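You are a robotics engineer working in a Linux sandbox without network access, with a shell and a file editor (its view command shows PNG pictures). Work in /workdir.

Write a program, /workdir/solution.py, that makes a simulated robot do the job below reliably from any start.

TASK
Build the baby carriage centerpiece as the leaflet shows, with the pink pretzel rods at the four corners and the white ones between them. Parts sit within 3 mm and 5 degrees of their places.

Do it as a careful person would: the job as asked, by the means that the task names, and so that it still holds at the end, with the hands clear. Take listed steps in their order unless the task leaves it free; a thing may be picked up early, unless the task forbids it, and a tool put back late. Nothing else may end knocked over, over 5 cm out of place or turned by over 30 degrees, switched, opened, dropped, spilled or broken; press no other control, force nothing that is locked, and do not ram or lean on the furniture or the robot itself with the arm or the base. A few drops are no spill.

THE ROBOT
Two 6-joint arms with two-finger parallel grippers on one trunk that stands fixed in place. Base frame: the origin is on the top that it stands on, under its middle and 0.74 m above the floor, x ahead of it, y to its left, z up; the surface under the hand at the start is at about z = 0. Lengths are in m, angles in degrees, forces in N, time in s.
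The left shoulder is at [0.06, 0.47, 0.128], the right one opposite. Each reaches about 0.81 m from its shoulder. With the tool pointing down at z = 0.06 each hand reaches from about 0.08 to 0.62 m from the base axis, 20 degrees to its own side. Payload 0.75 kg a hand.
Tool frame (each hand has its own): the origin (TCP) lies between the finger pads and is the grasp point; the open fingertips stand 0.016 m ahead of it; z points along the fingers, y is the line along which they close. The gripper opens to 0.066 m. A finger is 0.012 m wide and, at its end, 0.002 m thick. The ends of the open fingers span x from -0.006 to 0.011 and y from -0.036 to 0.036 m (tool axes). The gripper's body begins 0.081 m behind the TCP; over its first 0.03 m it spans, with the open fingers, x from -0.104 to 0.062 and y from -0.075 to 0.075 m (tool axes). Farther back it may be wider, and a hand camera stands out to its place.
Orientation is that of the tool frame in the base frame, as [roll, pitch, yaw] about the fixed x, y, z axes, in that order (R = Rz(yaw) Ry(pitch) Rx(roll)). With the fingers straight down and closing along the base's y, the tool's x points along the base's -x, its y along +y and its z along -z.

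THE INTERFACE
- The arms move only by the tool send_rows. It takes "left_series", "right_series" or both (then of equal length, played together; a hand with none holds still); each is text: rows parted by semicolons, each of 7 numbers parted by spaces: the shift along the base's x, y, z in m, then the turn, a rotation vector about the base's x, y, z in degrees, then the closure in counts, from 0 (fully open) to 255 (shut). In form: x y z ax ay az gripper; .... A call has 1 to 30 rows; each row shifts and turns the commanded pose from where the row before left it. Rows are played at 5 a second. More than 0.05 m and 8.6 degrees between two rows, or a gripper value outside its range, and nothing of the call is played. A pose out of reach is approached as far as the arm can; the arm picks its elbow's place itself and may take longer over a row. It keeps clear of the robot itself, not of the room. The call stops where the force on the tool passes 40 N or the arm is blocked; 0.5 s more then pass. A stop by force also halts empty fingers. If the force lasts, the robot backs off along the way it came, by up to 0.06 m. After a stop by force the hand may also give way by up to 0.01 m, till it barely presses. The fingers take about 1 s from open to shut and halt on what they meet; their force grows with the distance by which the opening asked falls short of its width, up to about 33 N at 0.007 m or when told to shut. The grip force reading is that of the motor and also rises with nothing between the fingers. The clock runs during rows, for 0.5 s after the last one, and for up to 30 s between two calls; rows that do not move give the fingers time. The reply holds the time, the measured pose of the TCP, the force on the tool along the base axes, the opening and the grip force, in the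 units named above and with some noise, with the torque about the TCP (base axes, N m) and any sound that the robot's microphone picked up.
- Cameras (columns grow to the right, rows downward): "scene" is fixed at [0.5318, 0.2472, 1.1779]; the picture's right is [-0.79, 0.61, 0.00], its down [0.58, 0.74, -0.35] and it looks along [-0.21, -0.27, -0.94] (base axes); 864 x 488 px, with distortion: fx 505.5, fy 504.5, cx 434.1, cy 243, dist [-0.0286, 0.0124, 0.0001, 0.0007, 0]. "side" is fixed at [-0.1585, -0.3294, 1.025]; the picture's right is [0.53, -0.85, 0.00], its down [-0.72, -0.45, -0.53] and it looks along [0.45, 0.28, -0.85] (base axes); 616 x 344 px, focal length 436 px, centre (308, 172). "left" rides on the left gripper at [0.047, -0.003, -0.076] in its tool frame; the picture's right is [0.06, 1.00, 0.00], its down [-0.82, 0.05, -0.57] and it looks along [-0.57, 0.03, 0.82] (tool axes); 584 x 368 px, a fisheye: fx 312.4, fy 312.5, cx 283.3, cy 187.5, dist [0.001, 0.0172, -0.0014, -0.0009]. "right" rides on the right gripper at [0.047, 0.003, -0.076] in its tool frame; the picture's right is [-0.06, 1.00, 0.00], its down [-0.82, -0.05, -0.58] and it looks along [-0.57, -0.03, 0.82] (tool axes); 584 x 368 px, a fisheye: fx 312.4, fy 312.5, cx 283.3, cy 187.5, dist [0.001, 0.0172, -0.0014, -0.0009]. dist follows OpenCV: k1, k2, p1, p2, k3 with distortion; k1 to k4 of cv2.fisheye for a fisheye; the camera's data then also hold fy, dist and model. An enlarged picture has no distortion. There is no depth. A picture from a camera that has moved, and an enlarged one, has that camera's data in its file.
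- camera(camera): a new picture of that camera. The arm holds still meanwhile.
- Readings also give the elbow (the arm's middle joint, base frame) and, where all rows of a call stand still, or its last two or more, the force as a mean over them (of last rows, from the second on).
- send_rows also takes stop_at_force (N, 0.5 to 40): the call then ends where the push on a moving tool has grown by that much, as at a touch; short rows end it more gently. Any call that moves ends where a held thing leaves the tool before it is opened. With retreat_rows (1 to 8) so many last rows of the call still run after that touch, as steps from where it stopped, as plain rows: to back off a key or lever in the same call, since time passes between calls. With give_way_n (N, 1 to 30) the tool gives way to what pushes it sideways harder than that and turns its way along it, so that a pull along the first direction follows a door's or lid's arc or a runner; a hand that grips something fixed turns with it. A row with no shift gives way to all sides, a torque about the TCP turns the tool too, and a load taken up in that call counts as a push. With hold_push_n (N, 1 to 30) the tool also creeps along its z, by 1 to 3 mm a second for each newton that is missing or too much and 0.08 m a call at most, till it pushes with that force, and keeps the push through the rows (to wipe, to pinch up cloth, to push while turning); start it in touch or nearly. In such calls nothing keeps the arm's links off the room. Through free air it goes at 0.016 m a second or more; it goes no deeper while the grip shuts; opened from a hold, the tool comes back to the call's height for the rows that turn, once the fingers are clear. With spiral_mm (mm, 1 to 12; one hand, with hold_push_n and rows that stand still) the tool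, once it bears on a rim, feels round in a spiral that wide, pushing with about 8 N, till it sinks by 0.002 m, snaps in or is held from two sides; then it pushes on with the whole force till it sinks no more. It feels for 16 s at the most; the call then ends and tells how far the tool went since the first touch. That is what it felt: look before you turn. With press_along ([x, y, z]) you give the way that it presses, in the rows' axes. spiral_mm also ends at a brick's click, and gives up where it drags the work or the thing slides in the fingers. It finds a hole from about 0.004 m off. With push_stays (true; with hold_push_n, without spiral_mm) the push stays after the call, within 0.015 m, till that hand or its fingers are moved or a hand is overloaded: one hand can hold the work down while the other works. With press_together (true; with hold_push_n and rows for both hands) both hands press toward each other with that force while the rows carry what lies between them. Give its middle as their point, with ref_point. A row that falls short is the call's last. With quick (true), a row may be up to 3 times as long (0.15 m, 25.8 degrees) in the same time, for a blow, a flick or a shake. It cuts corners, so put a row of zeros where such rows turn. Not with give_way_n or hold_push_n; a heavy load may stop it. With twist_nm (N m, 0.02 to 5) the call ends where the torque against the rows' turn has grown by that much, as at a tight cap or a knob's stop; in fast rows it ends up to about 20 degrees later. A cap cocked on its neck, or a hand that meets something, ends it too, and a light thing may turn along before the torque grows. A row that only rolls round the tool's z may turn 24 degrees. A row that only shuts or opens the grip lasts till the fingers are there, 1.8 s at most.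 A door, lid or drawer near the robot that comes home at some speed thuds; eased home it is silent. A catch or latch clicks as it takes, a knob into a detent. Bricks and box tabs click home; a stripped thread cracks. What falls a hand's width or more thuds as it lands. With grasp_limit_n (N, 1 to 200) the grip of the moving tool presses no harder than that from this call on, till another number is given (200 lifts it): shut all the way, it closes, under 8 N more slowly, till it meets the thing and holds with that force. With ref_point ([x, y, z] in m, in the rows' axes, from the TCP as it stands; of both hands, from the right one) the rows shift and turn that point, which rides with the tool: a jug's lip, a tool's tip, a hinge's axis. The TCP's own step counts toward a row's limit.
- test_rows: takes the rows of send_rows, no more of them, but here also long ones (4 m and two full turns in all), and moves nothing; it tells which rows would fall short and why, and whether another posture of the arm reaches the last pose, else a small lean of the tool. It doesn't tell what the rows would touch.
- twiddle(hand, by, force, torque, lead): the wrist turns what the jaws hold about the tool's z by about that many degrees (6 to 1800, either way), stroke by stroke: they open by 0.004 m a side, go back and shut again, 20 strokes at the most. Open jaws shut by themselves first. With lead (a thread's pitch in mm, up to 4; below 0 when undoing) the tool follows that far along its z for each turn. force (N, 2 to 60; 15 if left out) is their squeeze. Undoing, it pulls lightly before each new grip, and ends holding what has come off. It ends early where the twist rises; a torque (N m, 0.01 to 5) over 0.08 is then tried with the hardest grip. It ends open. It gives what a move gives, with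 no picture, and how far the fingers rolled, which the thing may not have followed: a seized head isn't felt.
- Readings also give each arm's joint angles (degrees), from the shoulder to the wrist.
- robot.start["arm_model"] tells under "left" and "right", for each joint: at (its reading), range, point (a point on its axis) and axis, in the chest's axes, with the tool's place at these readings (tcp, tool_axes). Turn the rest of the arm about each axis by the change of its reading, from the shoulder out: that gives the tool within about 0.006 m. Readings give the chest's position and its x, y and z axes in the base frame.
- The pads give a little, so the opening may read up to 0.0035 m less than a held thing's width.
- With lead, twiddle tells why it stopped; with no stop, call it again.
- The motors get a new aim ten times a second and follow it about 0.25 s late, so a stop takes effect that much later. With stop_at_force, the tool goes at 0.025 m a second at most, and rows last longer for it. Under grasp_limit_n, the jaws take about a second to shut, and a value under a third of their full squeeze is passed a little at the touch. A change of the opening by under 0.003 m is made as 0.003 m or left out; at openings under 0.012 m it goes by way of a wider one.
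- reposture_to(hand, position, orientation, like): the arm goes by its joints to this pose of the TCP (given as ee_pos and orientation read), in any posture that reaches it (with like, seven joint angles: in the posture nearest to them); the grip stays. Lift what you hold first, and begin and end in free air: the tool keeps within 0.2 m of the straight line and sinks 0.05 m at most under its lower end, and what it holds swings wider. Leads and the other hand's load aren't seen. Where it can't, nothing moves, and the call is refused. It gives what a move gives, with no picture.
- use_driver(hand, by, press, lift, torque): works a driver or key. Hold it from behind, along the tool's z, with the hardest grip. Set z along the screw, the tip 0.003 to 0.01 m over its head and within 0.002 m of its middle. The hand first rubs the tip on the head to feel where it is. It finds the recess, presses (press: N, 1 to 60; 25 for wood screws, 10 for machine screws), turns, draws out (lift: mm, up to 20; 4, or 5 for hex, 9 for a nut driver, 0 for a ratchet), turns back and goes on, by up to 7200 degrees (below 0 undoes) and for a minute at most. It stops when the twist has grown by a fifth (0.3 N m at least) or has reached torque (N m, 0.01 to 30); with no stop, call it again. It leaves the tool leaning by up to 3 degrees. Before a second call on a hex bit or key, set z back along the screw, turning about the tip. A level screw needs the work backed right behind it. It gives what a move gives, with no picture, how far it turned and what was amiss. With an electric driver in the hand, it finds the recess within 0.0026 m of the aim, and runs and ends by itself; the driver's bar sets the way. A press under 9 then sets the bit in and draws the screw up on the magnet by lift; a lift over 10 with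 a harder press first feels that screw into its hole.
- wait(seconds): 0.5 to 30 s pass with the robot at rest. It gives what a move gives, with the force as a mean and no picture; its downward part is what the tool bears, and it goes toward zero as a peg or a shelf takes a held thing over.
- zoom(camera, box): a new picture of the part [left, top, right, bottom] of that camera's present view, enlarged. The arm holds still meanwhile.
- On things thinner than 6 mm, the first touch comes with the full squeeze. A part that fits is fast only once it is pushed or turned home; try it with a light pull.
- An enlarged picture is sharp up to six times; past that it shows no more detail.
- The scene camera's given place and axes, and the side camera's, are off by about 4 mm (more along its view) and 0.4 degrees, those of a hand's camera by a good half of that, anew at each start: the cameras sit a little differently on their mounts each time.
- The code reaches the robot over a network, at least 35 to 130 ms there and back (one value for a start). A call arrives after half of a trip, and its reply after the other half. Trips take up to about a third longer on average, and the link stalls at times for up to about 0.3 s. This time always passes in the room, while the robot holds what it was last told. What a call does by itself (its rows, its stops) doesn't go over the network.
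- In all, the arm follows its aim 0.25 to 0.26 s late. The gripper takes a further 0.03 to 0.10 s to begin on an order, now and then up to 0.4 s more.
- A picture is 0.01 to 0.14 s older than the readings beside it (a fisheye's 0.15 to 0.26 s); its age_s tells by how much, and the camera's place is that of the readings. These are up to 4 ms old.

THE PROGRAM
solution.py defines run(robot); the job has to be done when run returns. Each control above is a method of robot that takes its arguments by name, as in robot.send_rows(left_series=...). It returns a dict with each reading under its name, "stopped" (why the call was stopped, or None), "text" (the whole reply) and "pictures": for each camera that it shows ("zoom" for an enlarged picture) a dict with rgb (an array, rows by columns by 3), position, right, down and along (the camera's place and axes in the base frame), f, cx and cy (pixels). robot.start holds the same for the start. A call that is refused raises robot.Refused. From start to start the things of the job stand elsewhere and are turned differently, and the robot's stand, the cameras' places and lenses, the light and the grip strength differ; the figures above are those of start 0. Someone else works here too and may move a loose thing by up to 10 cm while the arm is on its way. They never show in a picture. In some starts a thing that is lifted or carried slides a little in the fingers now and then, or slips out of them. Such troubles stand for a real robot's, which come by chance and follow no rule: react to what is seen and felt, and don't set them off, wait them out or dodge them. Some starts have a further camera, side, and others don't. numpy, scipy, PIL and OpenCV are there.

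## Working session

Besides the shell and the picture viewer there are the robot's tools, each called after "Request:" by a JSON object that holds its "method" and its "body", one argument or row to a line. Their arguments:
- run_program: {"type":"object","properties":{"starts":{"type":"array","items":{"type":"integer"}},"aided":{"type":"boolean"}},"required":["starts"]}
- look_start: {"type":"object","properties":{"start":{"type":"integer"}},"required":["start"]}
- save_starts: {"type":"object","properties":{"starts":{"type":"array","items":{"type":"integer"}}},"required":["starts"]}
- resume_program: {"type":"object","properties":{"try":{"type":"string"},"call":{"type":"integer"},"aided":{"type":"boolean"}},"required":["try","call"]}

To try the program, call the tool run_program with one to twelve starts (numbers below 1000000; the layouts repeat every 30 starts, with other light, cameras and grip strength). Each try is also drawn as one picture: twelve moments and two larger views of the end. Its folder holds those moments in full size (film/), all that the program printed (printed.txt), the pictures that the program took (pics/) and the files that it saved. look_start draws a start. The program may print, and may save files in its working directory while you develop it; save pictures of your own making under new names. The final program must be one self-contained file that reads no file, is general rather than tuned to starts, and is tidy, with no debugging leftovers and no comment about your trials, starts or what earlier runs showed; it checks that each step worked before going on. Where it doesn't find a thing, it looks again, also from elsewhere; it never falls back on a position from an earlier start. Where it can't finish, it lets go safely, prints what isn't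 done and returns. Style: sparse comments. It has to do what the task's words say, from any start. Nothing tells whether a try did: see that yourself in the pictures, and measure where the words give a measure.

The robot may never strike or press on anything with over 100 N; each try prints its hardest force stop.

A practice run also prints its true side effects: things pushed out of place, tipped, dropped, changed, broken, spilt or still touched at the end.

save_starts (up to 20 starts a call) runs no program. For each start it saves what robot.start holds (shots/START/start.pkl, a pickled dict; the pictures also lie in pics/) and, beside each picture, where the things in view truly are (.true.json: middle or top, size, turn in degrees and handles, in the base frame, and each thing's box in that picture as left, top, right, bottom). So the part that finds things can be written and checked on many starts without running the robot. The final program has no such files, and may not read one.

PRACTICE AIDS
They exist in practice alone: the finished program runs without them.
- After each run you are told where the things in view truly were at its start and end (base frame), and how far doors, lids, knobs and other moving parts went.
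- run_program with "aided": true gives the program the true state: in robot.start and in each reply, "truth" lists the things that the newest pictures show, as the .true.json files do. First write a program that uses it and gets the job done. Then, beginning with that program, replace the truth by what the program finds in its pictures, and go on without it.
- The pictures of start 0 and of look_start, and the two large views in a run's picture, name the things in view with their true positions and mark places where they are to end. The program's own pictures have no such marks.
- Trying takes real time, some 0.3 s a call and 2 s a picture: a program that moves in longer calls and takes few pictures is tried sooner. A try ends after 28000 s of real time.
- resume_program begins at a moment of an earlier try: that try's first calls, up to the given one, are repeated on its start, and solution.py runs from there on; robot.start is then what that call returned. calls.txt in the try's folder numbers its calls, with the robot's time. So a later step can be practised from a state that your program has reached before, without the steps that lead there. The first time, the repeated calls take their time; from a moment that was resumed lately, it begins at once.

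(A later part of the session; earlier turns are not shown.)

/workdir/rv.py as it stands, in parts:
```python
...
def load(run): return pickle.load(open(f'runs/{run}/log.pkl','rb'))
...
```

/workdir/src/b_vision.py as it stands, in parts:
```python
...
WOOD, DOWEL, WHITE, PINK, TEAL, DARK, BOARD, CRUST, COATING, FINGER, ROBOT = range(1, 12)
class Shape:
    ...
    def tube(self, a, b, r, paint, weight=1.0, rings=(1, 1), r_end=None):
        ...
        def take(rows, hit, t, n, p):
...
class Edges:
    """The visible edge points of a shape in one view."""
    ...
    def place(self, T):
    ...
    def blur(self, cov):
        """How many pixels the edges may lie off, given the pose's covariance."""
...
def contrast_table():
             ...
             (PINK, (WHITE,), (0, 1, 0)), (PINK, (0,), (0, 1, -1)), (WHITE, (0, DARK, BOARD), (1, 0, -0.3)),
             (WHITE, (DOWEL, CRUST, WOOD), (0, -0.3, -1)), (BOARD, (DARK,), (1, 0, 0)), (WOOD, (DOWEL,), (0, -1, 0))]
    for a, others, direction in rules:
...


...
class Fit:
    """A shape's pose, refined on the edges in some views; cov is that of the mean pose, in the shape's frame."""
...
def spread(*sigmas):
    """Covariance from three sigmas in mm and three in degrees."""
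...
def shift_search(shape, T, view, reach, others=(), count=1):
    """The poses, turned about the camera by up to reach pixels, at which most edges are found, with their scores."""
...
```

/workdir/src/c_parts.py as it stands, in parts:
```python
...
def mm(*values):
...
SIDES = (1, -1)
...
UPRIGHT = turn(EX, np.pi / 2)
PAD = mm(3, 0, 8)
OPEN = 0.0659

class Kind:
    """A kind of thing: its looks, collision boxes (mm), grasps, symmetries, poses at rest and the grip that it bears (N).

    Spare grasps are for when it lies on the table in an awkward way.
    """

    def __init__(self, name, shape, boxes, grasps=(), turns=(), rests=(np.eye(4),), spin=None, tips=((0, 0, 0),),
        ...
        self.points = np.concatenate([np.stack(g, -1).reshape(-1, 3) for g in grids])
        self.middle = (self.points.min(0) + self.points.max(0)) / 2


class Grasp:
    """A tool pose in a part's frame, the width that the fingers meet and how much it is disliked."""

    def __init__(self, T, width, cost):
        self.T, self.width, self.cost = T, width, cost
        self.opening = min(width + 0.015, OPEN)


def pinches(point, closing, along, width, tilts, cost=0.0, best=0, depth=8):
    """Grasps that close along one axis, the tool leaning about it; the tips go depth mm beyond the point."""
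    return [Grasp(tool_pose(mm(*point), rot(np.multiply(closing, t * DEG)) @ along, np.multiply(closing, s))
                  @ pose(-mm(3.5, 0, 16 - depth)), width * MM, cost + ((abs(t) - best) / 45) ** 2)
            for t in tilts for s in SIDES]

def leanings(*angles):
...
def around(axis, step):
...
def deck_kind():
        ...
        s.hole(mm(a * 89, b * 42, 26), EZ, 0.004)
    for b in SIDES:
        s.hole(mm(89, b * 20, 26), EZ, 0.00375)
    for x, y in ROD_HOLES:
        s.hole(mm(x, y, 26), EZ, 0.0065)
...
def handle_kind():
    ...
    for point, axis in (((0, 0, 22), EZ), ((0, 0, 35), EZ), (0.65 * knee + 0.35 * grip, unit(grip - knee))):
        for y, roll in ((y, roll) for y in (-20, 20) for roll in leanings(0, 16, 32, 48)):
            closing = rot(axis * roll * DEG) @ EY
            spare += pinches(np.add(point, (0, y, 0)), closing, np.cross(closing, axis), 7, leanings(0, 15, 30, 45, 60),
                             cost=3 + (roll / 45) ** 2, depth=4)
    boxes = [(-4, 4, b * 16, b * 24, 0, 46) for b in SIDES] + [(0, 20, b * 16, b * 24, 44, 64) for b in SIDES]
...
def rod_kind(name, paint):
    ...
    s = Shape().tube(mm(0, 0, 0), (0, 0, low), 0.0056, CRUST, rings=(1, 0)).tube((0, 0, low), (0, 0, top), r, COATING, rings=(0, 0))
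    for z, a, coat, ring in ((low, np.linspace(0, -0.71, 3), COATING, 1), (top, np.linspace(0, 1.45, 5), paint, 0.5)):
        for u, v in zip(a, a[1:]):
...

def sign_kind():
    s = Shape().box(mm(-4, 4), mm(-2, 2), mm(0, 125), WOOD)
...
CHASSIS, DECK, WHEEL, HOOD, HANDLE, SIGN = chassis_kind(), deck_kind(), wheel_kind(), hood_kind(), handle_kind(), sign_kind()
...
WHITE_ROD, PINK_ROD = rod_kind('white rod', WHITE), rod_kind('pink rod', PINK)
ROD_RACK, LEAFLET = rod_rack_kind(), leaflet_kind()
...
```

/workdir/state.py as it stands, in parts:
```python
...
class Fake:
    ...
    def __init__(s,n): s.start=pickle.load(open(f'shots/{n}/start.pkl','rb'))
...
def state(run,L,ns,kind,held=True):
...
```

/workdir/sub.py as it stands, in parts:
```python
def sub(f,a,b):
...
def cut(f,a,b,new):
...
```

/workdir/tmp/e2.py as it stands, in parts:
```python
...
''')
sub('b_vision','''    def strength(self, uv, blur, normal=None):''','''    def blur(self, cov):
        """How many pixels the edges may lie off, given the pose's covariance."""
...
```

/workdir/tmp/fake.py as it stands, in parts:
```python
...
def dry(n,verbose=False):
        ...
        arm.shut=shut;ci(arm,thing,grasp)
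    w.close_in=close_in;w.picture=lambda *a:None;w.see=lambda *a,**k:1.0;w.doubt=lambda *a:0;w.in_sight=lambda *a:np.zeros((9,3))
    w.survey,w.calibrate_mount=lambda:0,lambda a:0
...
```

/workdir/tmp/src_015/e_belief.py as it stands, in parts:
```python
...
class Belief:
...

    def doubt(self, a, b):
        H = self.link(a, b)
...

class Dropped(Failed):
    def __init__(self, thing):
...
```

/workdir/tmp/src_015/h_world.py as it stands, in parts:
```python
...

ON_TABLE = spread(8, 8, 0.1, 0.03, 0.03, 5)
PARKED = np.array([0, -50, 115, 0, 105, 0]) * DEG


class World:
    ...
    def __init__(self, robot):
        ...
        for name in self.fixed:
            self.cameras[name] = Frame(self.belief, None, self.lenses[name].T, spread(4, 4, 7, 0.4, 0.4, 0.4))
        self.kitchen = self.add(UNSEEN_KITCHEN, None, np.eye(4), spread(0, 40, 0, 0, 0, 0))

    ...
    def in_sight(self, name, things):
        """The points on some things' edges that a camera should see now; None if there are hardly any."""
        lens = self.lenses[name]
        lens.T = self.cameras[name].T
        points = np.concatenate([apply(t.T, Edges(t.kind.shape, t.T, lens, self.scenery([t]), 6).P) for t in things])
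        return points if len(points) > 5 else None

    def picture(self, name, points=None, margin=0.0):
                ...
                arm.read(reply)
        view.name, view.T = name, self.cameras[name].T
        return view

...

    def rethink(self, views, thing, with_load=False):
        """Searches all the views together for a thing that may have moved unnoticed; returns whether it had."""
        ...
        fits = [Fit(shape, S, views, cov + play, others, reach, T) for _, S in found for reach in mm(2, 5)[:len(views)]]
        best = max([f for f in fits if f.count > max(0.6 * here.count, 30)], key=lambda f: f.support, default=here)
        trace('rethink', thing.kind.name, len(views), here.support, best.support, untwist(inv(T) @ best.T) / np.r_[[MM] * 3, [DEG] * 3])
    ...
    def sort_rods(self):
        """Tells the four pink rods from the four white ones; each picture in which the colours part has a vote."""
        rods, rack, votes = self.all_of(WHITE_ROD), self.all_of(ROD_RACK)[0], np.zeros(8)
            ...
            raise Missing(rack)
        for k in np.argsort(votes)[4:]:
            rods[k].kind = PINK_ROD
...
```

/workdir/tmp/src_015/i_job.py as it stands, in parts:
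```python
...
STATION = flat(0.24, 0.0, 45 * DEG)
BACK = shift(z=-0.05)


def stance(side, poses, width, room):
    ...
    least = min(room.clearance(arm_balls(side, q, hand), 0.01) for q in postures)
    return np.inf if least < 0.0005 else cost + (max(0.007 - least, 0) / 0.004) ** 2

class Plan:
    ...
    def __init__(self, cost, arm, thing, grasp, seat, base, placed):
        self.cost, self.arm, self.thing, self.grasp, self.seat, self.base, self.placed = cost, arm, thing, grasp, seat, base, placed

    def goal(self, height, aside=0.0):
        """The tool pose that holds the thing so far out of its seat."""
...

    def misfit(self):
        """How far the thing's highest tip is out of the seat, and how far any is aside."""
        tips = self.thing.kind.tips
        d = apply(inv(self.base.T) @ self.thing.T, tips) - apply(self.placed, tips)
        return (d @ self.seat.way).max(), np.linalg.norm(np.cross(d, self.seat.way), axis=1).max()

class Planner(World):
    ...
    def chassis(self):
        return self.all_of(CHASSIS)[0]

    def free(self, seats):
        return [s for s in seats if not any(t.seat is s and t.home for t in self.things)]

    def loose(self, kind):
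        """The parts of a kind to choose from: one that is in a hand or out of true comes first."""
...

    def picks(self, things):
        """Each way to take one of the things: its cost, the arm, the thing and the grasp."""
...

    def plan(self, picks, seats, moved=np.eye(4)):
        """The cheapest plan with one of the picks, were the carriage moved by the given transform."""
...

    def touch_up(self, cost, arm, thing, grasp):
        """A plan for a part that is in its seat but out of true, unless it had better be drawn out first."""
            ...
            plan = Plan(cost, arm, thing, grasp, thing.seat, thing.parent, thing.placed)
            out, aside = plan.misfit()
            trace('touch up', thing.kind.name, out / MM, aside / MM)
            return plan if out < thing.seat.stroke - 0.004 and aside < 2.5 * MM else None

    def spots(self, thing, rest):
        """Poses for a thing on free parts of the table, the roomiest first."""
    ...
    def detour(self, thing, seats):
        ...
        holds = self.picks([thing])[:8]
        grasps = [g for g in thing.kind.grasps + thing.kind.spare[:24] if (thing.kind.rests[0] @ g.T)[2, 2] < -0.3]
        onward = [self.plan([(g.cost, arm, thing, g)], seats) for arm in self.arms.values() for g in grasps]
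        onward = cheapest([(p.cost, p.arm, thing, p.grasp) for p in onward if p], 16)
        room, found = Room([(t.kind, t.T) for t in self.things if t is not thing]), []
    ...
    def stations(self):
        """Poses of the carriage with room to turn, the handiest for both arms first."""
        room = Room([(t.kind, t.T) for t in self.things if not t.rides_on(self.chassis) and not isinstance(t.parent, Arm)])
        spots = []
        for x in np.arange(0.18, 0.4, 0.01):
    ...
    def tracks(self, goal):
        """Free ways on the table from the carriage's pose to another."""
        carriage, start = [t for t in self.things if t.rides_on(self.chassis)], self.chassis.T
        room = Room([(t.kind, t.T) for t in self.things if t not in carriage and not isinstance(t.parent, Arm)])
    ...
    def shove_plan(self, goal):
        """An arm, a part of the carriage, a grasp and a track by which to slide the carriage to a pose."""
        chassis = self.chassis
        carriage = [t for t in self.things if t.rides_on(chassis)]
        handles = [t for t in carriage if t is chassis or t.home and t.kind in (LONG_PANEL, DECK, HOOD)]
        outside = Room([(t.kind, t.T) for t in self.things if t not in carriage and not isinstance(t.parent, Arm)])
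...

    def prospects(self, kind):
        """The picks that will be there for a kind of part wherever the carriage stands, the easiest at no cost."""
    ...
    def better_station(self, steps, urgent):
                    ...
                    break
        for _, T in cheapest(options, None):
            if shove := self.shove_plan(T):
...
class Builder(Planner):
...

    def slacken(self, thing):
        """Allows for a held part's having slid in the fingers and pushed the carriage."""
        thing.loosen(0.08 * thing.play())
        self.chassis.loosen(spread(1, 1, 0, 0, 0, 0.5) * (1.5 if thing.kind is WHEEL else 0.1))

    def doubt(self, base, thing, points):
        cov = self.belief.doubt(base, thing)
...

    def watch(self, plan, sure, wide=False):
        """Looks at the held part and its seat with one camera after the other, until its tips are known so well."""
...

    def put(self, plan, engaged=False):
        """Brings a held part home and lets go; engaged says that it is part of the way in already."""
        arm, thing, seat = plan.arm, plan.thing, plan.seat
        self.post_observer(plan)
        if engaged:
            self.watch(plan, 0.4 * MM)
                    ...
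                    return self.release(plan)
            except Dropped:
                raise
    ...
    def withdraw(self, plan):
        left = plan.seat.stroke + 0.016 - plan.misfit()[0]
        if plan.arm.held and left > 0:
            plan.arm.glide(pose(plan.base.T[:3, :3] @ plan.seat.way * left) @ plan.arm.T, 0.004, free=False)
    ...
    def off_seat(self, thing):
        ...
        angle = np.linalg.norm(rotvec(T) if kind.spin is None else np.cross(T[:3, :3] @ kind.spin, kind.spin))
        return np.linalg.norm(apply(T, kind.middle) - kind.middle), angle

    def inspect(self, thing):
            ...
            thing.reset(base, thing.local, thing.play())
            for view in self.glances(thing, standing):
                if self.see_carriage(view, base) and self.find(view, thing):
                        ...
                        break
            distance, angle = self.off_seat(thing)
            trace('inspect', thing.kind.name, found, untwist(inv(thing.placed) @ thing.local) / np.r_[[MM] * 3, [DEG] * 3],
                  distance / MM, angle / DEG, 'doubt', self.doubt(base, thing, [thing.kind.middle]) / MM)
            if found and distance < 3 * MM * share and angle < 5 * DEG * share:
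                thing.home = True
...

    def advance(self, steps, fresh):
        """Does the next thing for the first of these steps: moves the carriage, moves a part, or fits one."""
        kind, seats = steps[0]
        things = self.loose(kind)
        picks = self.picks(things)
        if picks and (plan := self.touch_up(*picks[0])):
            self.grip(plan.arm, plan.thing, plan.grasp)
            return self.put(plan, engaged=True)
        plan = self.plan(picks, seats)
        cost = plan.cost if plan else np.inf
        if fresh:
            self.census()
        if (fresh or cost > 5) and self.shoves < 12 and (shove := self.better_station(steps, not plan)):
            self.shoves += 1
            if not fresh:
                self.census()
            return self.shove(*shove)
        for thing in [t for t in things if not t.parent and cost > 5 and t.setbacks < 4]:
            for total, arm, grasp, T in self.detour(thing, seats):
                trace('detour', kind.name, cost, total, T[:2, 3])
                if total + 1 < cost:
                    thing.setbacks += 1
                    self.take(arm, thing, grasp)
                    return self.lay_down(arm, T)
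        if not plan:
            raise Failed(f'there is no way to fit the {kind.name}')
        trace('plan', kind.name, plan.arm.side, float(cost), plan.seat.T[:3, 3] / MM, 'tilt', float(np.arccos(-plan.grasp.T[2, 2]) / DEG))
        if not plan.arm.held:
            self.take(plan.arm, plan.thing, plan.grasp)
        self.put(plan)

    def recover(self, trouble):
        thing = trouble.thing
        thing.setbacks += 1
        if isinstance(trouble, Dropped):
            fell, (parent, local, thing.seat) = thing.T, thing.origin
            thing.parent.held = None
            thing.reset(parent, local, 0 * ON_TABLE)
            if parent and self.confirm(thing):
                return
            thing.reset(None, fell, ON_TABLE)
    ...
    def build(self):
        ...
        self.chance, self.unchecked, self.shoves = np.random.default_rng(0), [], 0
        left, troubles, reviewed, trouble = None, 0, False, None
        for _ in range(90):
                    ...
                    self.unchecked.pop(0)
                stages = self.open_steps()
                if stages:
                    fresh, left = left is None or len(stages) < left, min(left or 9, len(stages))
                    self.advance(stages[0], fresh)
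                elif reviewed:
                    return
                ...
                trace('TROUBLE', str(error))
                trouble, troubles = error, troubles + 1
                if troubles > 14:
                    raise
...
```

```bash
cd /workdir && ./py - <<'E'
from sub import *
sub('b_vision',"(BOARD, (DARK,), (1, 0, 0)), (WOOD, (DOWEL,), (0, -1, 0))]","(BOARD, (DARK,), (1, 0, 0)), (WOOD, (DOWEL,), (0, -1, 0)),\n             (COATING, (CRUST,), (0.5, 0, -1))]")
cut('c_parts',"    for z, a, coat, ring in ((low","def sign_kind","""    for z, a, coat, ring in ((low, np.linspace(0, -0.71, 3), COATING, 3), (top, np.linspace(0, 1.45, 5), paint, 1)):
        for u, v in zip(a, a[1:]):
            s.tube((0, 0, z + r * np.sin(u)), (0, 0, z + r * np.sin(v)), r * np.cos(u), coat, rings=(0, ring), r_end=r * np.cos(v))
    closings = [(np.cos(a), np.sin(a), 0) for a in np.arange(0, 180, 15) * DEG]
    grasps = [g for c in closings for g in pinches((0, 0, 118), c, -EZ, 15, leanings(0, 15, 30, 45), best=8, depth=10)]
    spare = [g for c in closings for g in pinches((0, 0, 116), c, -EZ, 15, leanings(52, 64, 77, 90), 2, best=50, depth=3, play=9)]
    for g in grasps:
        end_on = unit(apply(g.T, EYE))[2] > np.cos(10 * DEG)
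        g.cost = 3 * g.cost + 1.5 * end_on
    return Kind(name, s, [(-7.2, 7.2, -7.2, 7.2, 0, 131)], grasps, around(EZ, 15), [shift(z=r) @ turn(EY, np.pi / 2)], EZ,
                squeeze=5, spare=spare)


""")
sub('c_parts',"PAD = mm(3, 0, 8)\n","PAD, EYE = mm(3, 0, 8), mm(47, 0, -76)\n")
sub('c_parts',"""    def __init__(self, T, width, cost):
        self.T, self.width, self.cost = T, width, cost
        self.opening = min(width + 0.015, OPEN)""","""    def __init__(self, T, width, cost, play=0.015):
        self.T, self.width, self.cost = T, width, cost
        self.opening = min(width + play, OPEN)""")
sub('c_parts',"best=0, depth=8):","best=0, depth=8, play=15):")
sub('c_parts',"width * MM, cost + ((abs(t) - best) / 45) ** 2)","width * MM, cost + ((abs(t) - best) / 45) ** 2, play * MM)")
sub('c_parts',"""    for b in SIDES:
        grasps += pinches((2, b * 27, 14), EX, rot(EX * b * -30 * DEG) @ -EZ, 58, leanings(0, 15, 30), cost=3, depth=6)
    return Kind('hood', s, [(-30, 30, -29, 29, 0, 35), (-18, 30, -29, 29, 35, 60)], grasps, tips=[(-12, 0, 0), (16, 0, 0)])""",
"""    spare = [g for point, depth in (((7, 0, 26), 8), ((14, 0, 44), 6), ((-12, 0, 16), 6))
             for g in pinches(point, EY, -EZ, 58, leanings(0, 15, 30, 45, 60, 75, 90), cost=1, depth=depth)]
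    return Kind('hood', s, [(-30, 30, -29, 29, 0, 35), (-18, 30, -29, 29, 35, 60)], grasps, tips=[(-12, 0, 0), (16, 0, 0)],
                rests=[np.eye(4), shift(z=0.03) @ turn(EY, np.pi / 2)], spare=spare)""")
sub('c_parts',"""        for y, roll in ((y, roll) for y in (-20, 20) for roll in leanings(0, 16, 32, 48)):""","""        for y, roll in ((y, roll) for y in (-20, 20) for roll in leanings(0, 12, 24, 36, 48)):""")
sub('c_parts',"""leanings(0, 15, 30, 45, 60),
                             cost=3 + (roll / 45) ** 2, depth=4)""","""leanings(0, 12, 24, 36, 48, 60),
                             cost=3 + (roll / 45) ** 2, depth=4, play=10)""")
sub('c_parts',"Spare grasps are for when it lies on the table in an awkward way.","Spare grasps are for when it lies or stands in an awkward way.")
E
cat > tmp/t28.py <<'E'
from state import *
def slides(run,L,ns,kind,far=18):
    w,t,views=state(run,L,ns,kind);shape,others=w.model(t,False);T=t.T
    cov=0.16*t.play()*np.outer([.3,.3,.3,1,1,1],[.3,.3,.3,1,1,1])+spread(.5,.5,.5,.2,.2,.2)
    print(ns,*[f'{Fit(shape,shift(z=s*MM)@T,views,cov,others,1.2*MM).support:.2f}' for s in range(-2,far,2)])
for run,kind,pairs in (('015_start32','pink rod',[(656,657),(664,665),(668,669),(672,673),(695,696),(699,700),(935,936),(938,939)]),('015_start35','pink rod',[(1321,1322),(1324,1325)]),('015_start35','sign',[(1395,1396),(1399,1400)])):
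    L=load(run)
    for ns in pairs: slides(run,L,ns,kind)
E
time ./py tmp/t28.py
```

```text
(656, 657) 0.66 0.65 0.66 0.48 0.42 0.40 0.38 0.39 0.44 0.40
(664, 665) 0.45 0.65 0.67 0.65 0.64 0.43 0.33 0.37 0.37 0.40
(668, 669) 0.30 0.28 0.28 0.64 0.62 0.56 0.31 0.17 0.16 0.24
(672, 673) 0.40 0.45 0.48 0.41 0.48 0.50 0.59 0.62 0.58 0.43
(695, 696) 0.47 0.59 0.57 0.65 0.46 0.42 0.40 0.36 0.33 0.39
(699, 700) 0.34 0.35 0.35 0.39 0.37 0.42 0.44 0.70 0.67 0.71
(935, 936) 0.62 0.62 0.63 0.39 0.37 0.38 0.36 0.38 0.40 0.42
(938, 939) 0.49 0.58 0.58 0.37 0.29 0.33 0.30 0.36 0.36 0.34
(1321, 1322) 0.51 0.66 0.65 0.43 0.39 0.40 0.38 0.44 0.44 0.41
(1324, 1325) 0.65 0.66 0.56 0.35 0.39 0.37 0.35 0.43 0.43 0.40
(1395, 1396) 0.87 0.87 0.88 0.71 0.71 0.58 0.60 0.60 0.57 0.59
(1399, 1400) 0.88 0.88 0.87 0.77 0.70 0.53 0.52 0.53 0.53 0.54
real	0m9.068s
user	0m8.256s
sys	0m0.210s
```

```bash
cd /workdir && cp -r src tmp/src_pre16 && ./py - <<'E'
from sub import *
# ---- world
sub('h_world',"ON_TABLE = spread(8, 8, 0.1, 0.03, 0.03, 5)\n","ON_TABLE = spread(8, 8, 0.1, 0.03, 0.03, 5)\nPER_PICTURE = spread(1.5, 1.5, 1.5, 0.01, 0.01, 0.01)\n")
sub('h_world',"""            self.cameras[name] = Frame(self.belief, None, self.lenses[name].T, spread(4, 4, 7, 0.4, 0.4, 0.4))
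""","""            stand = Frame(self.belief, None, self.lenses[name].T, spread(4, 4, 7, 0.4, 0.4, 0.4))
            self.cameras[name] = Frame(self.belief, stand, np.eye(4), PER_PICTURE)
""")
sub('h_world',"""        lens = self.lenses[name]
        lens.T = self.cameras[name].T
        if points is None:
""","""        lens, camera = self.lenses[name], self.cameras[name]
        if name in self.fixed:
            # What the hands have measured never quite agrees with a far camera.
            camera.reset(camera.parent, np.eye(4), PER_PICTURE)
        lens.T = camera.T
        if points is None:
""")
sub('h_world',"        view.name, view.T = name, self.cameras[name].T\n","        view.name, view.T = name, camera.T\n")
cut('h_world',"    def rethink(","        best = max([f for f in fits","""    def rethink(self, views, thing, with_load=False, guesses=None):
        \"\"\"Searches all the views together for a thing that may have moved unnoticed; returns whether it had.\"\"\"
        (shape, others), T, play = self.model(thing, with_load), thing.T, thing.play()
        starts = [(S, 1.5 * MM) for S in guesses or ()]
        draws = np.random.default_rng(0).multivariate_normal(np.zeros(6), play, 10)
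        for view in views:
            view.T = self.cameras[view.name].T
            e = Edges(shape, T, view, others, step=12)
            if len(e.P) > 8 and not guesses:
                pixels = np.clip(e.blur(play) * 0.6, 12, 100)
                found = cheapest([(-score, S) for d in np.r_[[np.zeros(6)], draws, -draws]
                                  for score, S in shift_search(shape, T @ twist(d), view, pixels, others)], 3)
                starts += [(S, reach) for _, S in found for reach in mm(2, 5)[:len(views)]]
        cov = 2 * self.belief.doubt(self.cameras[views[0].name], thing) + spread(0.3, 0.3, 0.3, 0.15, 0.15, 0.15)
        here = Fit(shape, T, views, cov, others, 1 * MM)
        fits = [Fit(shape, S, views, cov + play, others, reach, S if guesses else T) for S, reach in starts]
""")
cut('h_world',"        \"\"\"Tells the four pink rods","        for k in np.argsort(votes)[4:]:","""        \"\"\"Tells the four pink rods from the four white ones by how they compare within each picture.\"\"\"
        rods, rack, votes = self.all_of(WHITE_ROD), self.all_of(ROD_RACK)[0], np.zeros(8)
        for view in self.glances(rack, targets=rods):
            if not self.find(view, rack, True):
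                continue
            red = np.array([self.redness(view, rod) for rod in rods])
            trace('redness', view.name, red)
            if np.isfinite(red).sum() > 4:
                low, high = np.nanmin(red), np.nanmax(red)
                votes += np.nan_to_num((red - (low + high) / 2) / max(high - low, 0.2))
            if np.ptp(np.sort(votes)[3:5]) > 1:
                break
        trace('votes', votes)
        if np.ptp(np.sort(votes)[3:5]) < 0.4:
            raise Missing(rack)
""")
sub('e_belief',"class Dropped(Failed):","""class Stuck(Missing):
    def __init__(self, thing):
        Failed.__init__(self, f'there is no way to fit the {thing.kind.name}')
        self.thing = thing


class Dropped(Failed):""")
# ---- planner
sub('i_job',"return np.inf if least < 0.0005 else","return np.inf if least < -0.002 else")
sub('i_job',"""        self.cost, self.arm, self.thing, self.grasp, self.seat, self.base, self.placed = cost, arm, thing, grasp, seat, base, placed
""","""        self.cost, self.arm, self.thing, self.grasp, self.seat, self.base, self.placed = cost, arm, thing, grasp, seat, base, placed
        self.watched_from, self.pecks = [], 0
""")
sub('i_job',"""    def misfit(self):""","""    def misfit(self, aside=0.0):""")
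sub('i_job',"- apply(self.placed, tips)\n","- apply(self.placed, tips) - aside\n")
sub('i_job',"""        return self.all_of(CHASSIS)[0]
""","""        return self.all_of(CHASSIS)[0]

    @property
    def carriage(self):
        return [t for t in self.things if t.rides_on(self.chassis)]
""")
cut('i_job',"    def picks(","    def plan(","""    def picks(self, things, but=()):
        \"\"\"Each way to take one of the things: its cost, the arm, the thing and the grasp.\"\"\"
        kind, found = things[0].kind, []
        if isinstance(arm := things[0].parent, Arm):
            return [(0.0, arm, arm.held, Grasp(inv(arm.held.local), arm.width + 0.001, 0))]
        for grasps in (kind.grasps, kind.spare):
            for thing, arm in [(t, a) for t in things for a in self.arms.values() if not a.held]:
                room = self.room(arm, [thing, *but], alone=True)
                found += [(g.cost + 1.5 * thing.shunned.count(g) + self.pick_cost(arm, thing, g, thing.T, room), arm, thing, g)
                          for g in grasps]
            if any(cost < 2 for cost, *_ in found):
                break
        return cheapest(found, None)

""")
cut('i_job',"    def touch_up(","    def spots(","""    def touch_up(self, picks):
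        \"\"\"A plan for a part that is in its seat but out of true, unless it had better be drawn out first.\"\"\"
        thing = picks[0][2]
        if not thing.seat or thing.setbacks % 3 == 0:
            return None
        room, T = Room([(t.kind, t.T) for t in self.things if t is not thing]), thing.parent.T @ thing.placed
        for cost, arm, grasp in cheapest((cost + stance(arm.side, [T @ g.T, T @ g.T @ BACK], g.width + 0.009, room), arm, g)
                                         for cost, arm, _, g in picks):
            plan = Plan(cost, arm, thing, grasp, thing.seat, thing.parent, thing.placed)
            out, aside = plan.misfit()
            trace('touch up', thing.kind.name, float(cost), out / MM, aside / MM)
            return plan if cost < 10 and out < thing.seat.stroke - 0.004 and aside < 3 * MM else None

""")
sub('i_job',"""        grasps = [g for g in thing.kind.grasps + thing.kind.spare[:24] if (thing.kind.rests[0] @ g.T)[2, 2] < -0.3]
        onward = [self.plan([(g.cost, arm, thing, g)], seats) for arm in self.arms.values() for g in grasps]
""","""        onward = [self.plan([(g.cost, arm, thing, g)], seats) for arm in self.arms.values() for g in thing.kind.from_above]
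""")
sub('c_parts',"""        self.middle = (self.points.min(0) + self.points.max(0)) / 2
""","""        self.middle = (self.points.min(0) + self.points.max(0)) / 2
        self.from_above = sorted((g for g in self.grasps + self.spare if (rests[0] @ g.T)[2, 2] < -0.5
                                  and abs((rests[0] @ g.T)[2, 1]) < 0.1), key=lambda g: g.cost)[:24]
""")
sub('i_job',"if not t.rides_on(self.chassis) and not isinstance(t.parent, Arm)])\n        spots = []","if t not in self.carriage and not isinstance(t.parent, Arm)])\n        spots = []")
sub('i_job',"carriage, start = [t for t in self.things if t.rides_on(self.chassis)], self.chassis.T","carriage, start = self.carriage, self.chassis.T")
sub('i_job',"""        chassis = self.chassis
        carriage = [t for t in self.things if t.rides_on(chassis)]
""","""        chassis, carriage = self.chassis, self.carriage
""")
cut('i_job',"    def prospects(","        for _, T in cheapest(options, None):","""    def prospects(self, kind, seats):
        \"\"\"A function that tells what each seat would cost, beyond the easiest pick, were the carriage at another pose.\"\"\"
        things = self.loose(kind)
        thing, picks = things[0], self.picks(things, self.carriage)
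        if thing.seat:
            seats, picks = [thing.seat], cheapest([(g.cost, arm, thing, g) for arm in self.arms.values() for g in kind.grasps], None)
        ease, _, thing, _ = picks[0] if picks else (0, None, thing, None)
        picks = [p for p in picks if p[2] is thing][:None if thing.seat else 80]

        def costs(T):
            moved, left = T @ inv(self.chassis.T), picks
            if not thing.seat and not isinstance(thing.parent, Arm) and gap(T, thing.T)[0] < 0.4:
                room = Room([(t.kind, moved @ t.T) for t in self.carriage])
                left = [(max(cost, g.cost + self.pick_cost(arm, thing, g, thing.T, room)), arm, thing, g) for cost, arm, _, g in picks]
            for cost, arm, _, _ in cheapest(left if not thing.parent else []):
                left = left + [(cost + 2.5 + g.cost, arm, thing, g) for g in kind.from_above]
            plans = [self.plan(cheapest(left, None), [seat], moved) for seat in seats]
            found = sorted(min(p.cost - ease, HOPELESS) if p else HOPELESS for p in plans)
            return found[:min(len(things), 2 if kind is WHEEL else 4)]
        return costs

    def better_station(self, steps, urgent):
        \"\"\"A shove to where the arms best reach the parts and free seats of these steps, if one is called for.\"\"\"
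        prospects = [self.prospects(kind, seats) for kind, seats in steps]

        def costs(T):
            return [cost for prospect in prospects for cost in prospect(T)]

        now, options = costs(self.chassis.T), []
        if max(now) < 1.7:
            return None
        for T in self.stations()[:70]:
            if urgent and prospects[0](T)[0] > now[0] - 1:
                continue
            there = costs(T)
            if urgent or sum(there) < sum(now) - 1.5:
                options.append((sum(there) + 0.02 * len(options), T))
                if max(there) < 1.2 and self.shove_plan(T):
                    break
""")
sub('i_job',"BACK = shift(z=-0.05)\n","BACK = shift(z=-0.05)\nHOPELESS = 12\n")
# ---- builder
cut('i_job',"    def slacken(","    def doubt(","""    def slacken(self, thing):
        \"\"\"Allows for a held part's having slid in the fingers and pushed the carriage.\"\"\"
        thing.loosen(0.08 * thing.play())
        self.chassis.loosen(spread(1, 1, 0, 0, 0, 0.5) * (4 if thing.kind is WHEEL else 0.1))

""")
cut('i_job',"    def watch(","    def put(","""    def picture_of(self, plan, name, margin):
        \"\"\"A picture of a held part at its seat, if this camera sees the part.\"\"\"
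        base, thing, own = plan.base, plan.thing, name == plan.arm.side
        points = self.in_sight(name, [base, thing] if own else [thing])
        if points is not None:
            mouths = apply(base.T @ pose(plan.seat.way * plan.seat.stroke) @ plan.placed, thing.kind.tips)
            return self.picture(name, points, 0.008) if own else self.picture(name, np.r_[mouths, apply(thing.T, thing.kind.points)], margin)

    def watch(self, plan, sure, wide=False, pushed=0.0):
        \"\"\"Looks at the held part and its seat, from both hands and then from elsewhere, until its tips are known so well.\"\"\"
        def see_base(view):
            return (self.see(view, base.root, True) or 0) if wide else self.see_carriage(view, base)

        def known(within):
            return max(there) > 0 and max(held) > 0 and self.doubt(base, thing, thing.kind.tips) < within

        base, thing, observer, margin = plan.base, plan.thing, self.other(plan.arm), 0.06 if wide else 0.02
        views = [view for arm in (observer, plan.arm) if (view := self.picture_of(plan, arm.side, margin))]
        there, held = [0] + [see_base(view) for view in views], [0]
        if views:
            if max(there) < 0.55 and self.rethink(views, base.root, True):
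                there.append(1)
            if pushed and thing.kind is not WHEEL:
                way = base.T[:3, :3] @ plan.seat.way
                self.rethink(views, thing, guesses=[pose(way * slid) @ thing.T for slid in np.arange(0.003, min(pushed, 0.024) + 0.003, 0.003)])
            held += [support for view in views if (support := self.see(view, thing)) is not None]
            if min(held[1:], default=0) < 0.55 and self.rethink(views, thing):
                held.append(1)
        for name in (*self.fixed, observer.side):
            if known(sure if name in self.fixed else max(2 * sure, 0.7 * MM)):
                break
            if name == observer.side and (not max(there) or len(plan.watched_from) > 4 or not self.post_observer(plan)):
                break
            if view := self.picture_of(plan, name, margin):
                there.append(see_base(view))
                held.append(self.find(view, thing) or 0)
        trace('watch', np.array(there[1:]), np.array(held[1:]), np.array(plan.misfit()) / MM, self.doubt(base, thing, thing.kind.tips) / MM,
              rotvec(inv(base.T) @ thing.T @ inv(plan.placed)) / DEG)
        if not max(there):
            raise Missing(base)
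        if not max(held):
            raise Failed(f'the {thing.kind.name} is not seen in the fingers')

    def post_observer(self, plan):
        \"\"\"Takes the other hand's camera to where it sees the part go in, each time to another place.\"\"\"
        def taste(out):
            return 0.8 * (1 - abs(out @ hover[:3, 1])) + 6 * sum(max(out @ u - 0.75, 0) for u in plan.watched_from[-2:])

        arm, observer, kind, stroke = plan.arm, self.other(plan.arm), plan.thing.kind, plan.seat.stroke
        hover = plan.goal(stroke + 0.016)
        poses = hover, plan.goal(0), plan.goal(0) @ BACK, shift(z=0.06) @ hover
        postures = [q for q in (ik(arm.side, T) for T in poses) if q is not None]
        if not postures:
            raise Failed(f'the seat is out of the {arm.side} arm\\'s reach')
        balls = np.concatenate([arm_balls(arm.side, q, self.hand(arm)) for q in postures + [arm.joints]]) + (0, 0, 0, 0.01)
        rest = [t for t in self.things if t is not plan.thing]
        near_tips = kind.points[np.argsort(cdist(kind.points, kind.tips).min(1))[:8]]
        keys = np.r_[apply(plan.goal(stroke + 0.003) @ plan.thing.local, np.r_[kind.tips, kind.tips, near_tips]),
                     apply(plan.goal(0) @ plan.thing.local, (near_tips[::2] + 2 * kind.middle) / 3)]
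        scenery = [(t.kind.shape, t.T) for t in rest] + self.masks(arm, postures[0])
        went = not observer.held and self.go_look(observer, keys, (0.2, 0.26, 0.32), 42 if plan.seat.way[2] else 25,
                                                  Room([(t.kind, t.T) for t in rest], balls), scenery, taste)
        plan.watched_from.append(unit(observer.camera.T[:3, 3] - keys.mean(0)))
        self.make_way(arm, hover, 0.01)
        return went

    def engage(self, plan):
        \"\"\"Pecks at the seat's mouth until the part's tips are seen to be in.\"\"\"
        arm, stroke, way = plan.arm, plan.seat.stroke, plan.seat.way
        for _ in range(4):
            aside = np.cross(way, self.chance.normal(size=3)) * min(0.08 * plan.pecks, 0.6) * MM
            # A level axle finds the hole of a wheel that sweeps down across it.
            sweep = (EZ - way * way[2]) * min(1.6 + 0.25 * plan.pecks, 2.6) * MM
            for _ in range(3):
                arm.settle(plan.goal(stroke + 0.003, aside + 1.3 * sweep), 1.0 * MM, 2)
                self.watch(plan, 0.35 * MM)
                if plan.misfit(aside + 1.3 * sweep)[1] < 1.2 * MM:
                    break
            arm.glide(plan.goal(stroke - 0.007, aside - sweep), 0.003, free=False)
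            self.slacken(plan.thing)
            self.watch(plan, 0.5 * MM, pushed=0.009)
            trace('peck', plan.pecks, (plan.misfit()[0] - stroke) / MM)
            plan.pecks += 1
            if plan.misfit()[0] < stroke - 0.003:
                return True
        return False

    def push_home(self, plan):
        for tolerance in mm(1.2, 1.5, 2.5):
            left = plan.misfit()[0] + 0.0015
            plan.arm.glide(plan.goal(-0.0015), 0.004, free=False)
            self.slacken(plan.thing)
            self.watch(plan, 0.5 * MM, pushed=max(left, 0.003))
            out, aside = plan.misfit()
            if out < tolerance and aside < 3 * MM:
                return True
            if out > plan.seat.stroke - 0.003:
                break
        return False

""")
cut('i_job',"        self.post_observer(plan)\n        if engaged:","            except Dropped:","""        for attempt in range(4):
            try:
                self.post_observer(plan)
                if engaged:
                    self.watch(plan, 0.4 * MM)
                else:
                    if not attempt:
                        self.go(arm, plan.goal(seat.stroke + 0.016))
                    self.slacken(thing)
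                    self.watch(plan, 0.8 * MM, wide=True)
                    arm.settle(plan.goal(seat.stroke + 0.008), 1.5 * MM, 2)
                    self.watch(plan, 0.3 * MM)
                if (engaged or self.engage(plan)) and self.push_home(plan):
                    return self.release(plan)
""")
sub('i_job',"""        left = plan.seat.stroke + 0.016 - plan.misfit()[0]
        if plan.arm.held and left > 0:""","""        out, aside = plan.misfit()
        left = plan.seat.stroke + 0.016 - out
        if plan.arm.held and left > 0 and aside < 0.03:""")
sub('i_job',"""        return np.linalg.norm(apply(T, kind.middle) - kind.middle), angle
""","""        d = apply(thing.local, kind.middle) - apply(thing.placed, kind.middle)
        return np.linalg.norm(d - thing.seat.way * min(d @ thing.seat.way, 0)), angle
""")
cut('i_job',"            for view in self.glances(thing, standing):","            distance, angle = self.off_seat","""            votes = 0
            for view in self.glances(thing, standing):
                support = self.find(view, thing) if self.see_carriage(view, base) else None
                votes += 0 if support is None else 1 if support else -1
                if votes < -2 or votes > 0 and self.doubt(base, thing, [thing.kind.middle]) < 0.5 * MM:
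                    break
            found |= votes > 0
""")
sub('i_job',"if found and distance < 3 * MM * share","if votes > 0 and distance < 3 * MM * share")
cut('i_job',"    def advance(","    def recover(","""    def advance(self, steps, fresh):
        \"\"\"Does the next thing for the first of these steps: moves the carriage, moves a part, or fits one.

        Returns whether there was anything to do.
        \"\"\"
        kind, seats = steps[0]
        things = self.loose(kind)
        picks = self.picks(things)
        if picks and (plan := self.touch_up(picks)):
            self.grip(plan.arm, plan.thing, plan.grasp)
            self.put(plan, engaged=True)
            return True
        plan = self.plan(picks, seats)
        cost = plan.cost if plan else np.inf
        if (fresh or cost > 4) and self.shoves < 12 and (shove := self.better_station(steps, cost > 4)):
            self.shoves += 1
            self.census(unless=fresh)
            self.shove(*shove)
            return True
        for thing in [t for t in things if not t.parent and cost > 5 and t.setbacks < 4]:
            for total, arm, grasp, T in self.detour(thing, seats):
                trace('detour', kind.name, cost, total, T[:2, 3])
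                if total + 1 < cost:
                    thing.setbacks += 1
                    self.take(arm, thing, grasp)
                    self.lay_down(arm, T)
                    return True
        if plan:
            trace('plan', kind.name, plan.arm.side, float(cost), plan.seat.T[:3, 3] / MM, 'tilt', float(np.arccos(-plan.grasp.T[2, 2]) / DEG))
            if not plan.arm.held:
                self.take(plan.arm, plan.thing, plan.grasp)
            self.put(plan)
        return bool(plan)

    def work_on(self, steps, fresh):
        \"\"\"Keeps to the leaflet's order, unless a part is hemmed in by those that come after it.\"\"\"
        if fresh:
            self.census()
        if self.advance(steps, fresh):
            return
        thing = self.loose(steps[0][0])[0]
        if isinstance(thing.parent, Arm):
            return self.set_aside(thing.parent)
        if not thing.setbacks or not any(self.advance(steps[k:], False) for k in range(1, len(steps))):
            raise Stuck(thing)

""")
sub('i_job',"""            self.census(unless=fresh)
""","""            if not fresh:
                self.census()
""")
cut('i_job',"                stages = self.open_steps()\n","                elif reviewed:","""                if stages := self.open_steps():
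                    fresh, left, reviewed = len(stages) < left, min(left, len(stages)), False
                    self.work_on(stages[0], fresh)
""")
sub('i_job',"left, troubles, reviewed, trouble = None, 0, False, None","left, troubles, reviewed, trouble = np.inf, 0, False, None")
sub('i_job',"trouble, troubles = error, troubles + 1\n                if troubles > 14:","trouble, troubles = error, troubles + (4 if isinstance(error, Stuck) else 1)\n                if troubles > 16:")
E
sed -i 's/w.picture=lambda \*a:None;/w.picture=lambda *a:1;w.rethink=lambda *a,**k:False;/' tmp/fake.py
(./py tmp/fake.py 13 18 5 2 > tmp/f1.txt 2>&1 &) ; ./py tmp/fake.py 3 6 8 > tmp/f2.txt 2>&1; sleep 20; cat tmp/f1.txt tmp/f2.txt
```

```text
13 64s ll0.0 ll0.8 el0.0 el0.1 dr0.0 <l deck 0.31,0.03,-117> wl0.7 wl1.1 <l deck 0.28,0.01,45> wl0.8 wl2.3 <l deck 0.22,-0.03,45> hr0.0 [detour hand 5.2 3.1] hr1.1 wr0.1 wr0.1 wr0.7 wr0.7 pr0.1 pr0.2 pr1.5 pr2.0 sr0.3 parked
18 91s <l chas 0.24,-0.00,45> ll0.0 ll0.3 el0.0 el0.1 dr0.0 <l deck 0.32,-0.00,63> wl0.6 wl0.9 <r deck 0.26,-0.03,-135> wl1.2 wl1.6 <l deck 0.20,-0.00,-135> hr0.1 hr3.1 wr0.1 wr0.4 wr0.7 wr0.8 pr0.1 pr0.7 !e is no free way for the right arm pr0.7 !e is no free way for the right arm pr0.7 !e is no free way for the right arm FAILED
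3 96s <l chas 0.24,-0.00,-135> ll0.0 ll0.3 el0.0 el0.1 dr0.0 <l deck 0.32,-0.00,-117> wl0.8 wl0.9 <r deck 0.30,-0.03,63> wl0.8 wl1.0 <l deck 0.20,-0.00,45> hr0.0 hr1.4 wr0.1 wr0.4 wr0.7 wr0.8 pr0.1 pr0.7 !e is no free way for the right arm pr0.7 !e is no free way for the right arm pr0.7 !e is no free way for the right arm FAILED
6 51s ll0.0 ll0.1 el0.0 el2.0 dr1.0 wl0.6 wl0.7 <r deck 0.28,-0.00,45> wl0.7 wl2.2 <l deck 0.24,-0.00,-135> hr0.3 hr3.7 wr0.1 wr0.1 wr0.7 wr0.7 pr0.2 pr0.4 pr1.8 pr1.9 sr0.3 parked
8 56s <l chas 0.24,-0.00,45> ll0.0 ll0.3 el0.0 el0.1 dr0.0 <l deck 0.32,-0.00,63> wl0.6 wl0.9 <r deck 0.26,-0.03,-135> wl1.1 wl1.6 hr0.0 hr3.1 wr0.1 wr0.4 wr0.7 wr0.7 pr0.3 pr0.5 pr1.9 pr3.3 sr0.3 parked
```

```bash
cd /workdir && cat tmp/f1.txt | tail -40; wc -l src/*; cat tmp/fake.py
```

```text
13 64s ll0.0 ll0.8 el0.0 el0.1 dr0.0 <l deck 0.31,0.03,-117> wl0.7 wl1.1 <l deck 0.28,0.01,45> wl0.8 wl2.3 <l deck 0.22,-0.03,45> hr0.0 [detour hand 5.2 3.1] hr1.1 wr0.1 wr0.1 wr0.7 wr0.7 pr0.1 pr0.2 pr1.5 pr2.0 sr0.3 parked
18 91s <l chas 0.24,-0.00,45> ll0.0 ll0.3 el0.0 el0.1 dr0.0 <l deck 0.32,-0.00,63> wl0.6 wl0.9 <r deck 0.26,-0.03,-135> wl1.2 wl1.6 <l deck 0.20,-0.00,-135> hr0.1 hr3.1 wr0.1 wr0.4 wr0.7 wr0.8 pr0.1 pr0.7 !e is no free way for the right arm pr0.7 !e is no free way for the right arm pr0.7 !e is no free way for the right arm FAILED
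5 69s <l chas 0.22,0.01,45> ll0.0 ll0.1 el0.0 el0.1 dr0.0 <l deck 0.29,0.03,63> wl0.7 wl0.7 <l deck 0.29,0.03,-117> wl0.7 wl0.7 <l deck 0.19,-0.01,-135> hr0.0 <r deck 0.20,-0.00,27> hr3.4 wr0.1 wr0.1 wr0.7 wr0.7 pr0.1 pr0.3 pr0.8 pr1.7 sr2.9 parked
2 43s ll0.0 ll0.8 el0.0 el0.4 dr0.0 wl0.6 wl1.5 <r deck 0.26,-0.03,45> wl1.0 wl1.6 hr0.0 hr1.8 wr0.1 wr0.4 wr0.7 wr0.7 pr0.1 pr0.4 pr1.9 pr3.1 sr0.3 parked
   151 src/a_base.py
   360 src/b_vision.py
   312 src/c_parts.py
    86 src/d_search.py
   134 src/e_belief.py
   179 src/f_arm.py
   134 src/g_plan.py
   371 src/h_world.py
   627 src/i_job.py
    16 src/j_run.py
  2370 total
"""kinematic dry run of the whole job"""
from dev import *
import dev, time
from t_search import truth
class Fake:
    class Refused(Exception): pass
    def __init__(s,n): s.start=pickle.load(open(f'shots/{n}/start.pkl','rb'))
def follow(s,path,free=True): s.q=np.array(path[-1])-s.offset; s.width=s.width if s.closure==255 else OPEN*(1-s.closure/255)
Arm.follow=follow; Arm.resync=lambda s:setattr(s,'astray',False)
def op(s,w): s.set_opening(w); s.width=min(w,OPEN)
Arm.open=op
def world(n):
    Builder.build.__globals__['trace']=lambda *a:0
    w=Builder(Fake(n));tr=truth(n)
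    for k,T in tr.items():
        if k is HANDLE: T=T@pose(-apply(k.rests[0],k.middle)*(1,1,0))@k.rests[0]
        if k is HANDLE and n==13: T=flat(.211,-.434,97*DEG,.019)@turn(EY,93*DEG)@pose(-HANDLE.middle)
        t=w.add(k,None,T,ON_TABLE);t.rest=k.rests[0]
        for p,S in STOCK.get(k,()): w.add(p,t,S,ON_TABLE)
    v=w.lenses['scene'];v.name='scene';w.survey_kitchen(v)
    for t in np.random.default_rng(n).permutation(w.all_of(WHITE_ROD))[:4]: t.kind=PINK_ROD
    for a in w.arms.values(): a.q=PARKED.copy()
    return w
def dry(n,verbose=False):
    w=world(n);t0=time.time();o=[]
    if len(w.things)<24: print(n,'incomplete',[t.kind.name for t in w.things if not t.parent]);return
    def tr(what,*a):
        if what=='shove': o.append(f'<{a[2][0]} {a[3][:4]} {a[0][0]:.2f},{a[0][1]:.2f},{a[1]:.0f}>')
        if what=='plan': o.append(f'{a[0][0]}{a[1][0]}{a[2]:.1f}')
        if what=='detour': o.append(f'[detour {a[0][:4]} {a[1]:.1f} {a[2]:.1f}]')
        if what=='TROUBLE':
            o.append('!'+a[0][-34:])
            if sum(x[0]=='!' for x in o)>2: raise KeyboardInterrupt
        if verbose and what in('vantage',): o.append(f'(h{a[3]:.1f})')
    Builder.build.__globals__['trace']=tr
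    ci=w.close_in
    def close_in(arm,thing,grasp):
        def shut(l): arm.width=grasp.width;arm.closure=255;return arm.width
        arm.shut=shut;ci(arm,thing,grasp)
    w.close_in=close_in;w.picture=lambda *a:1;w.rethink=lambda *a,**k:False;w.see=lambda *a,**k:1.0;w.doubt=lambda *a:0;w.in_sight=lambda *a:np.zeros((9,3))
    w.survey,w.calibrate_mount=lambda:0,lambda a:0
    try: w.build(); o.append('parked' if w.park_both() else 'NOPARK')
    except (Failed,KeyboardInterrupt) as e: o.append('FAILED')
    print(n,f'{time.time()-t0:.0f}s',*o,flush=True);return w
if __name__=='__main__':
    for n in map(int,sys.argv[1:]): dry(n)
```

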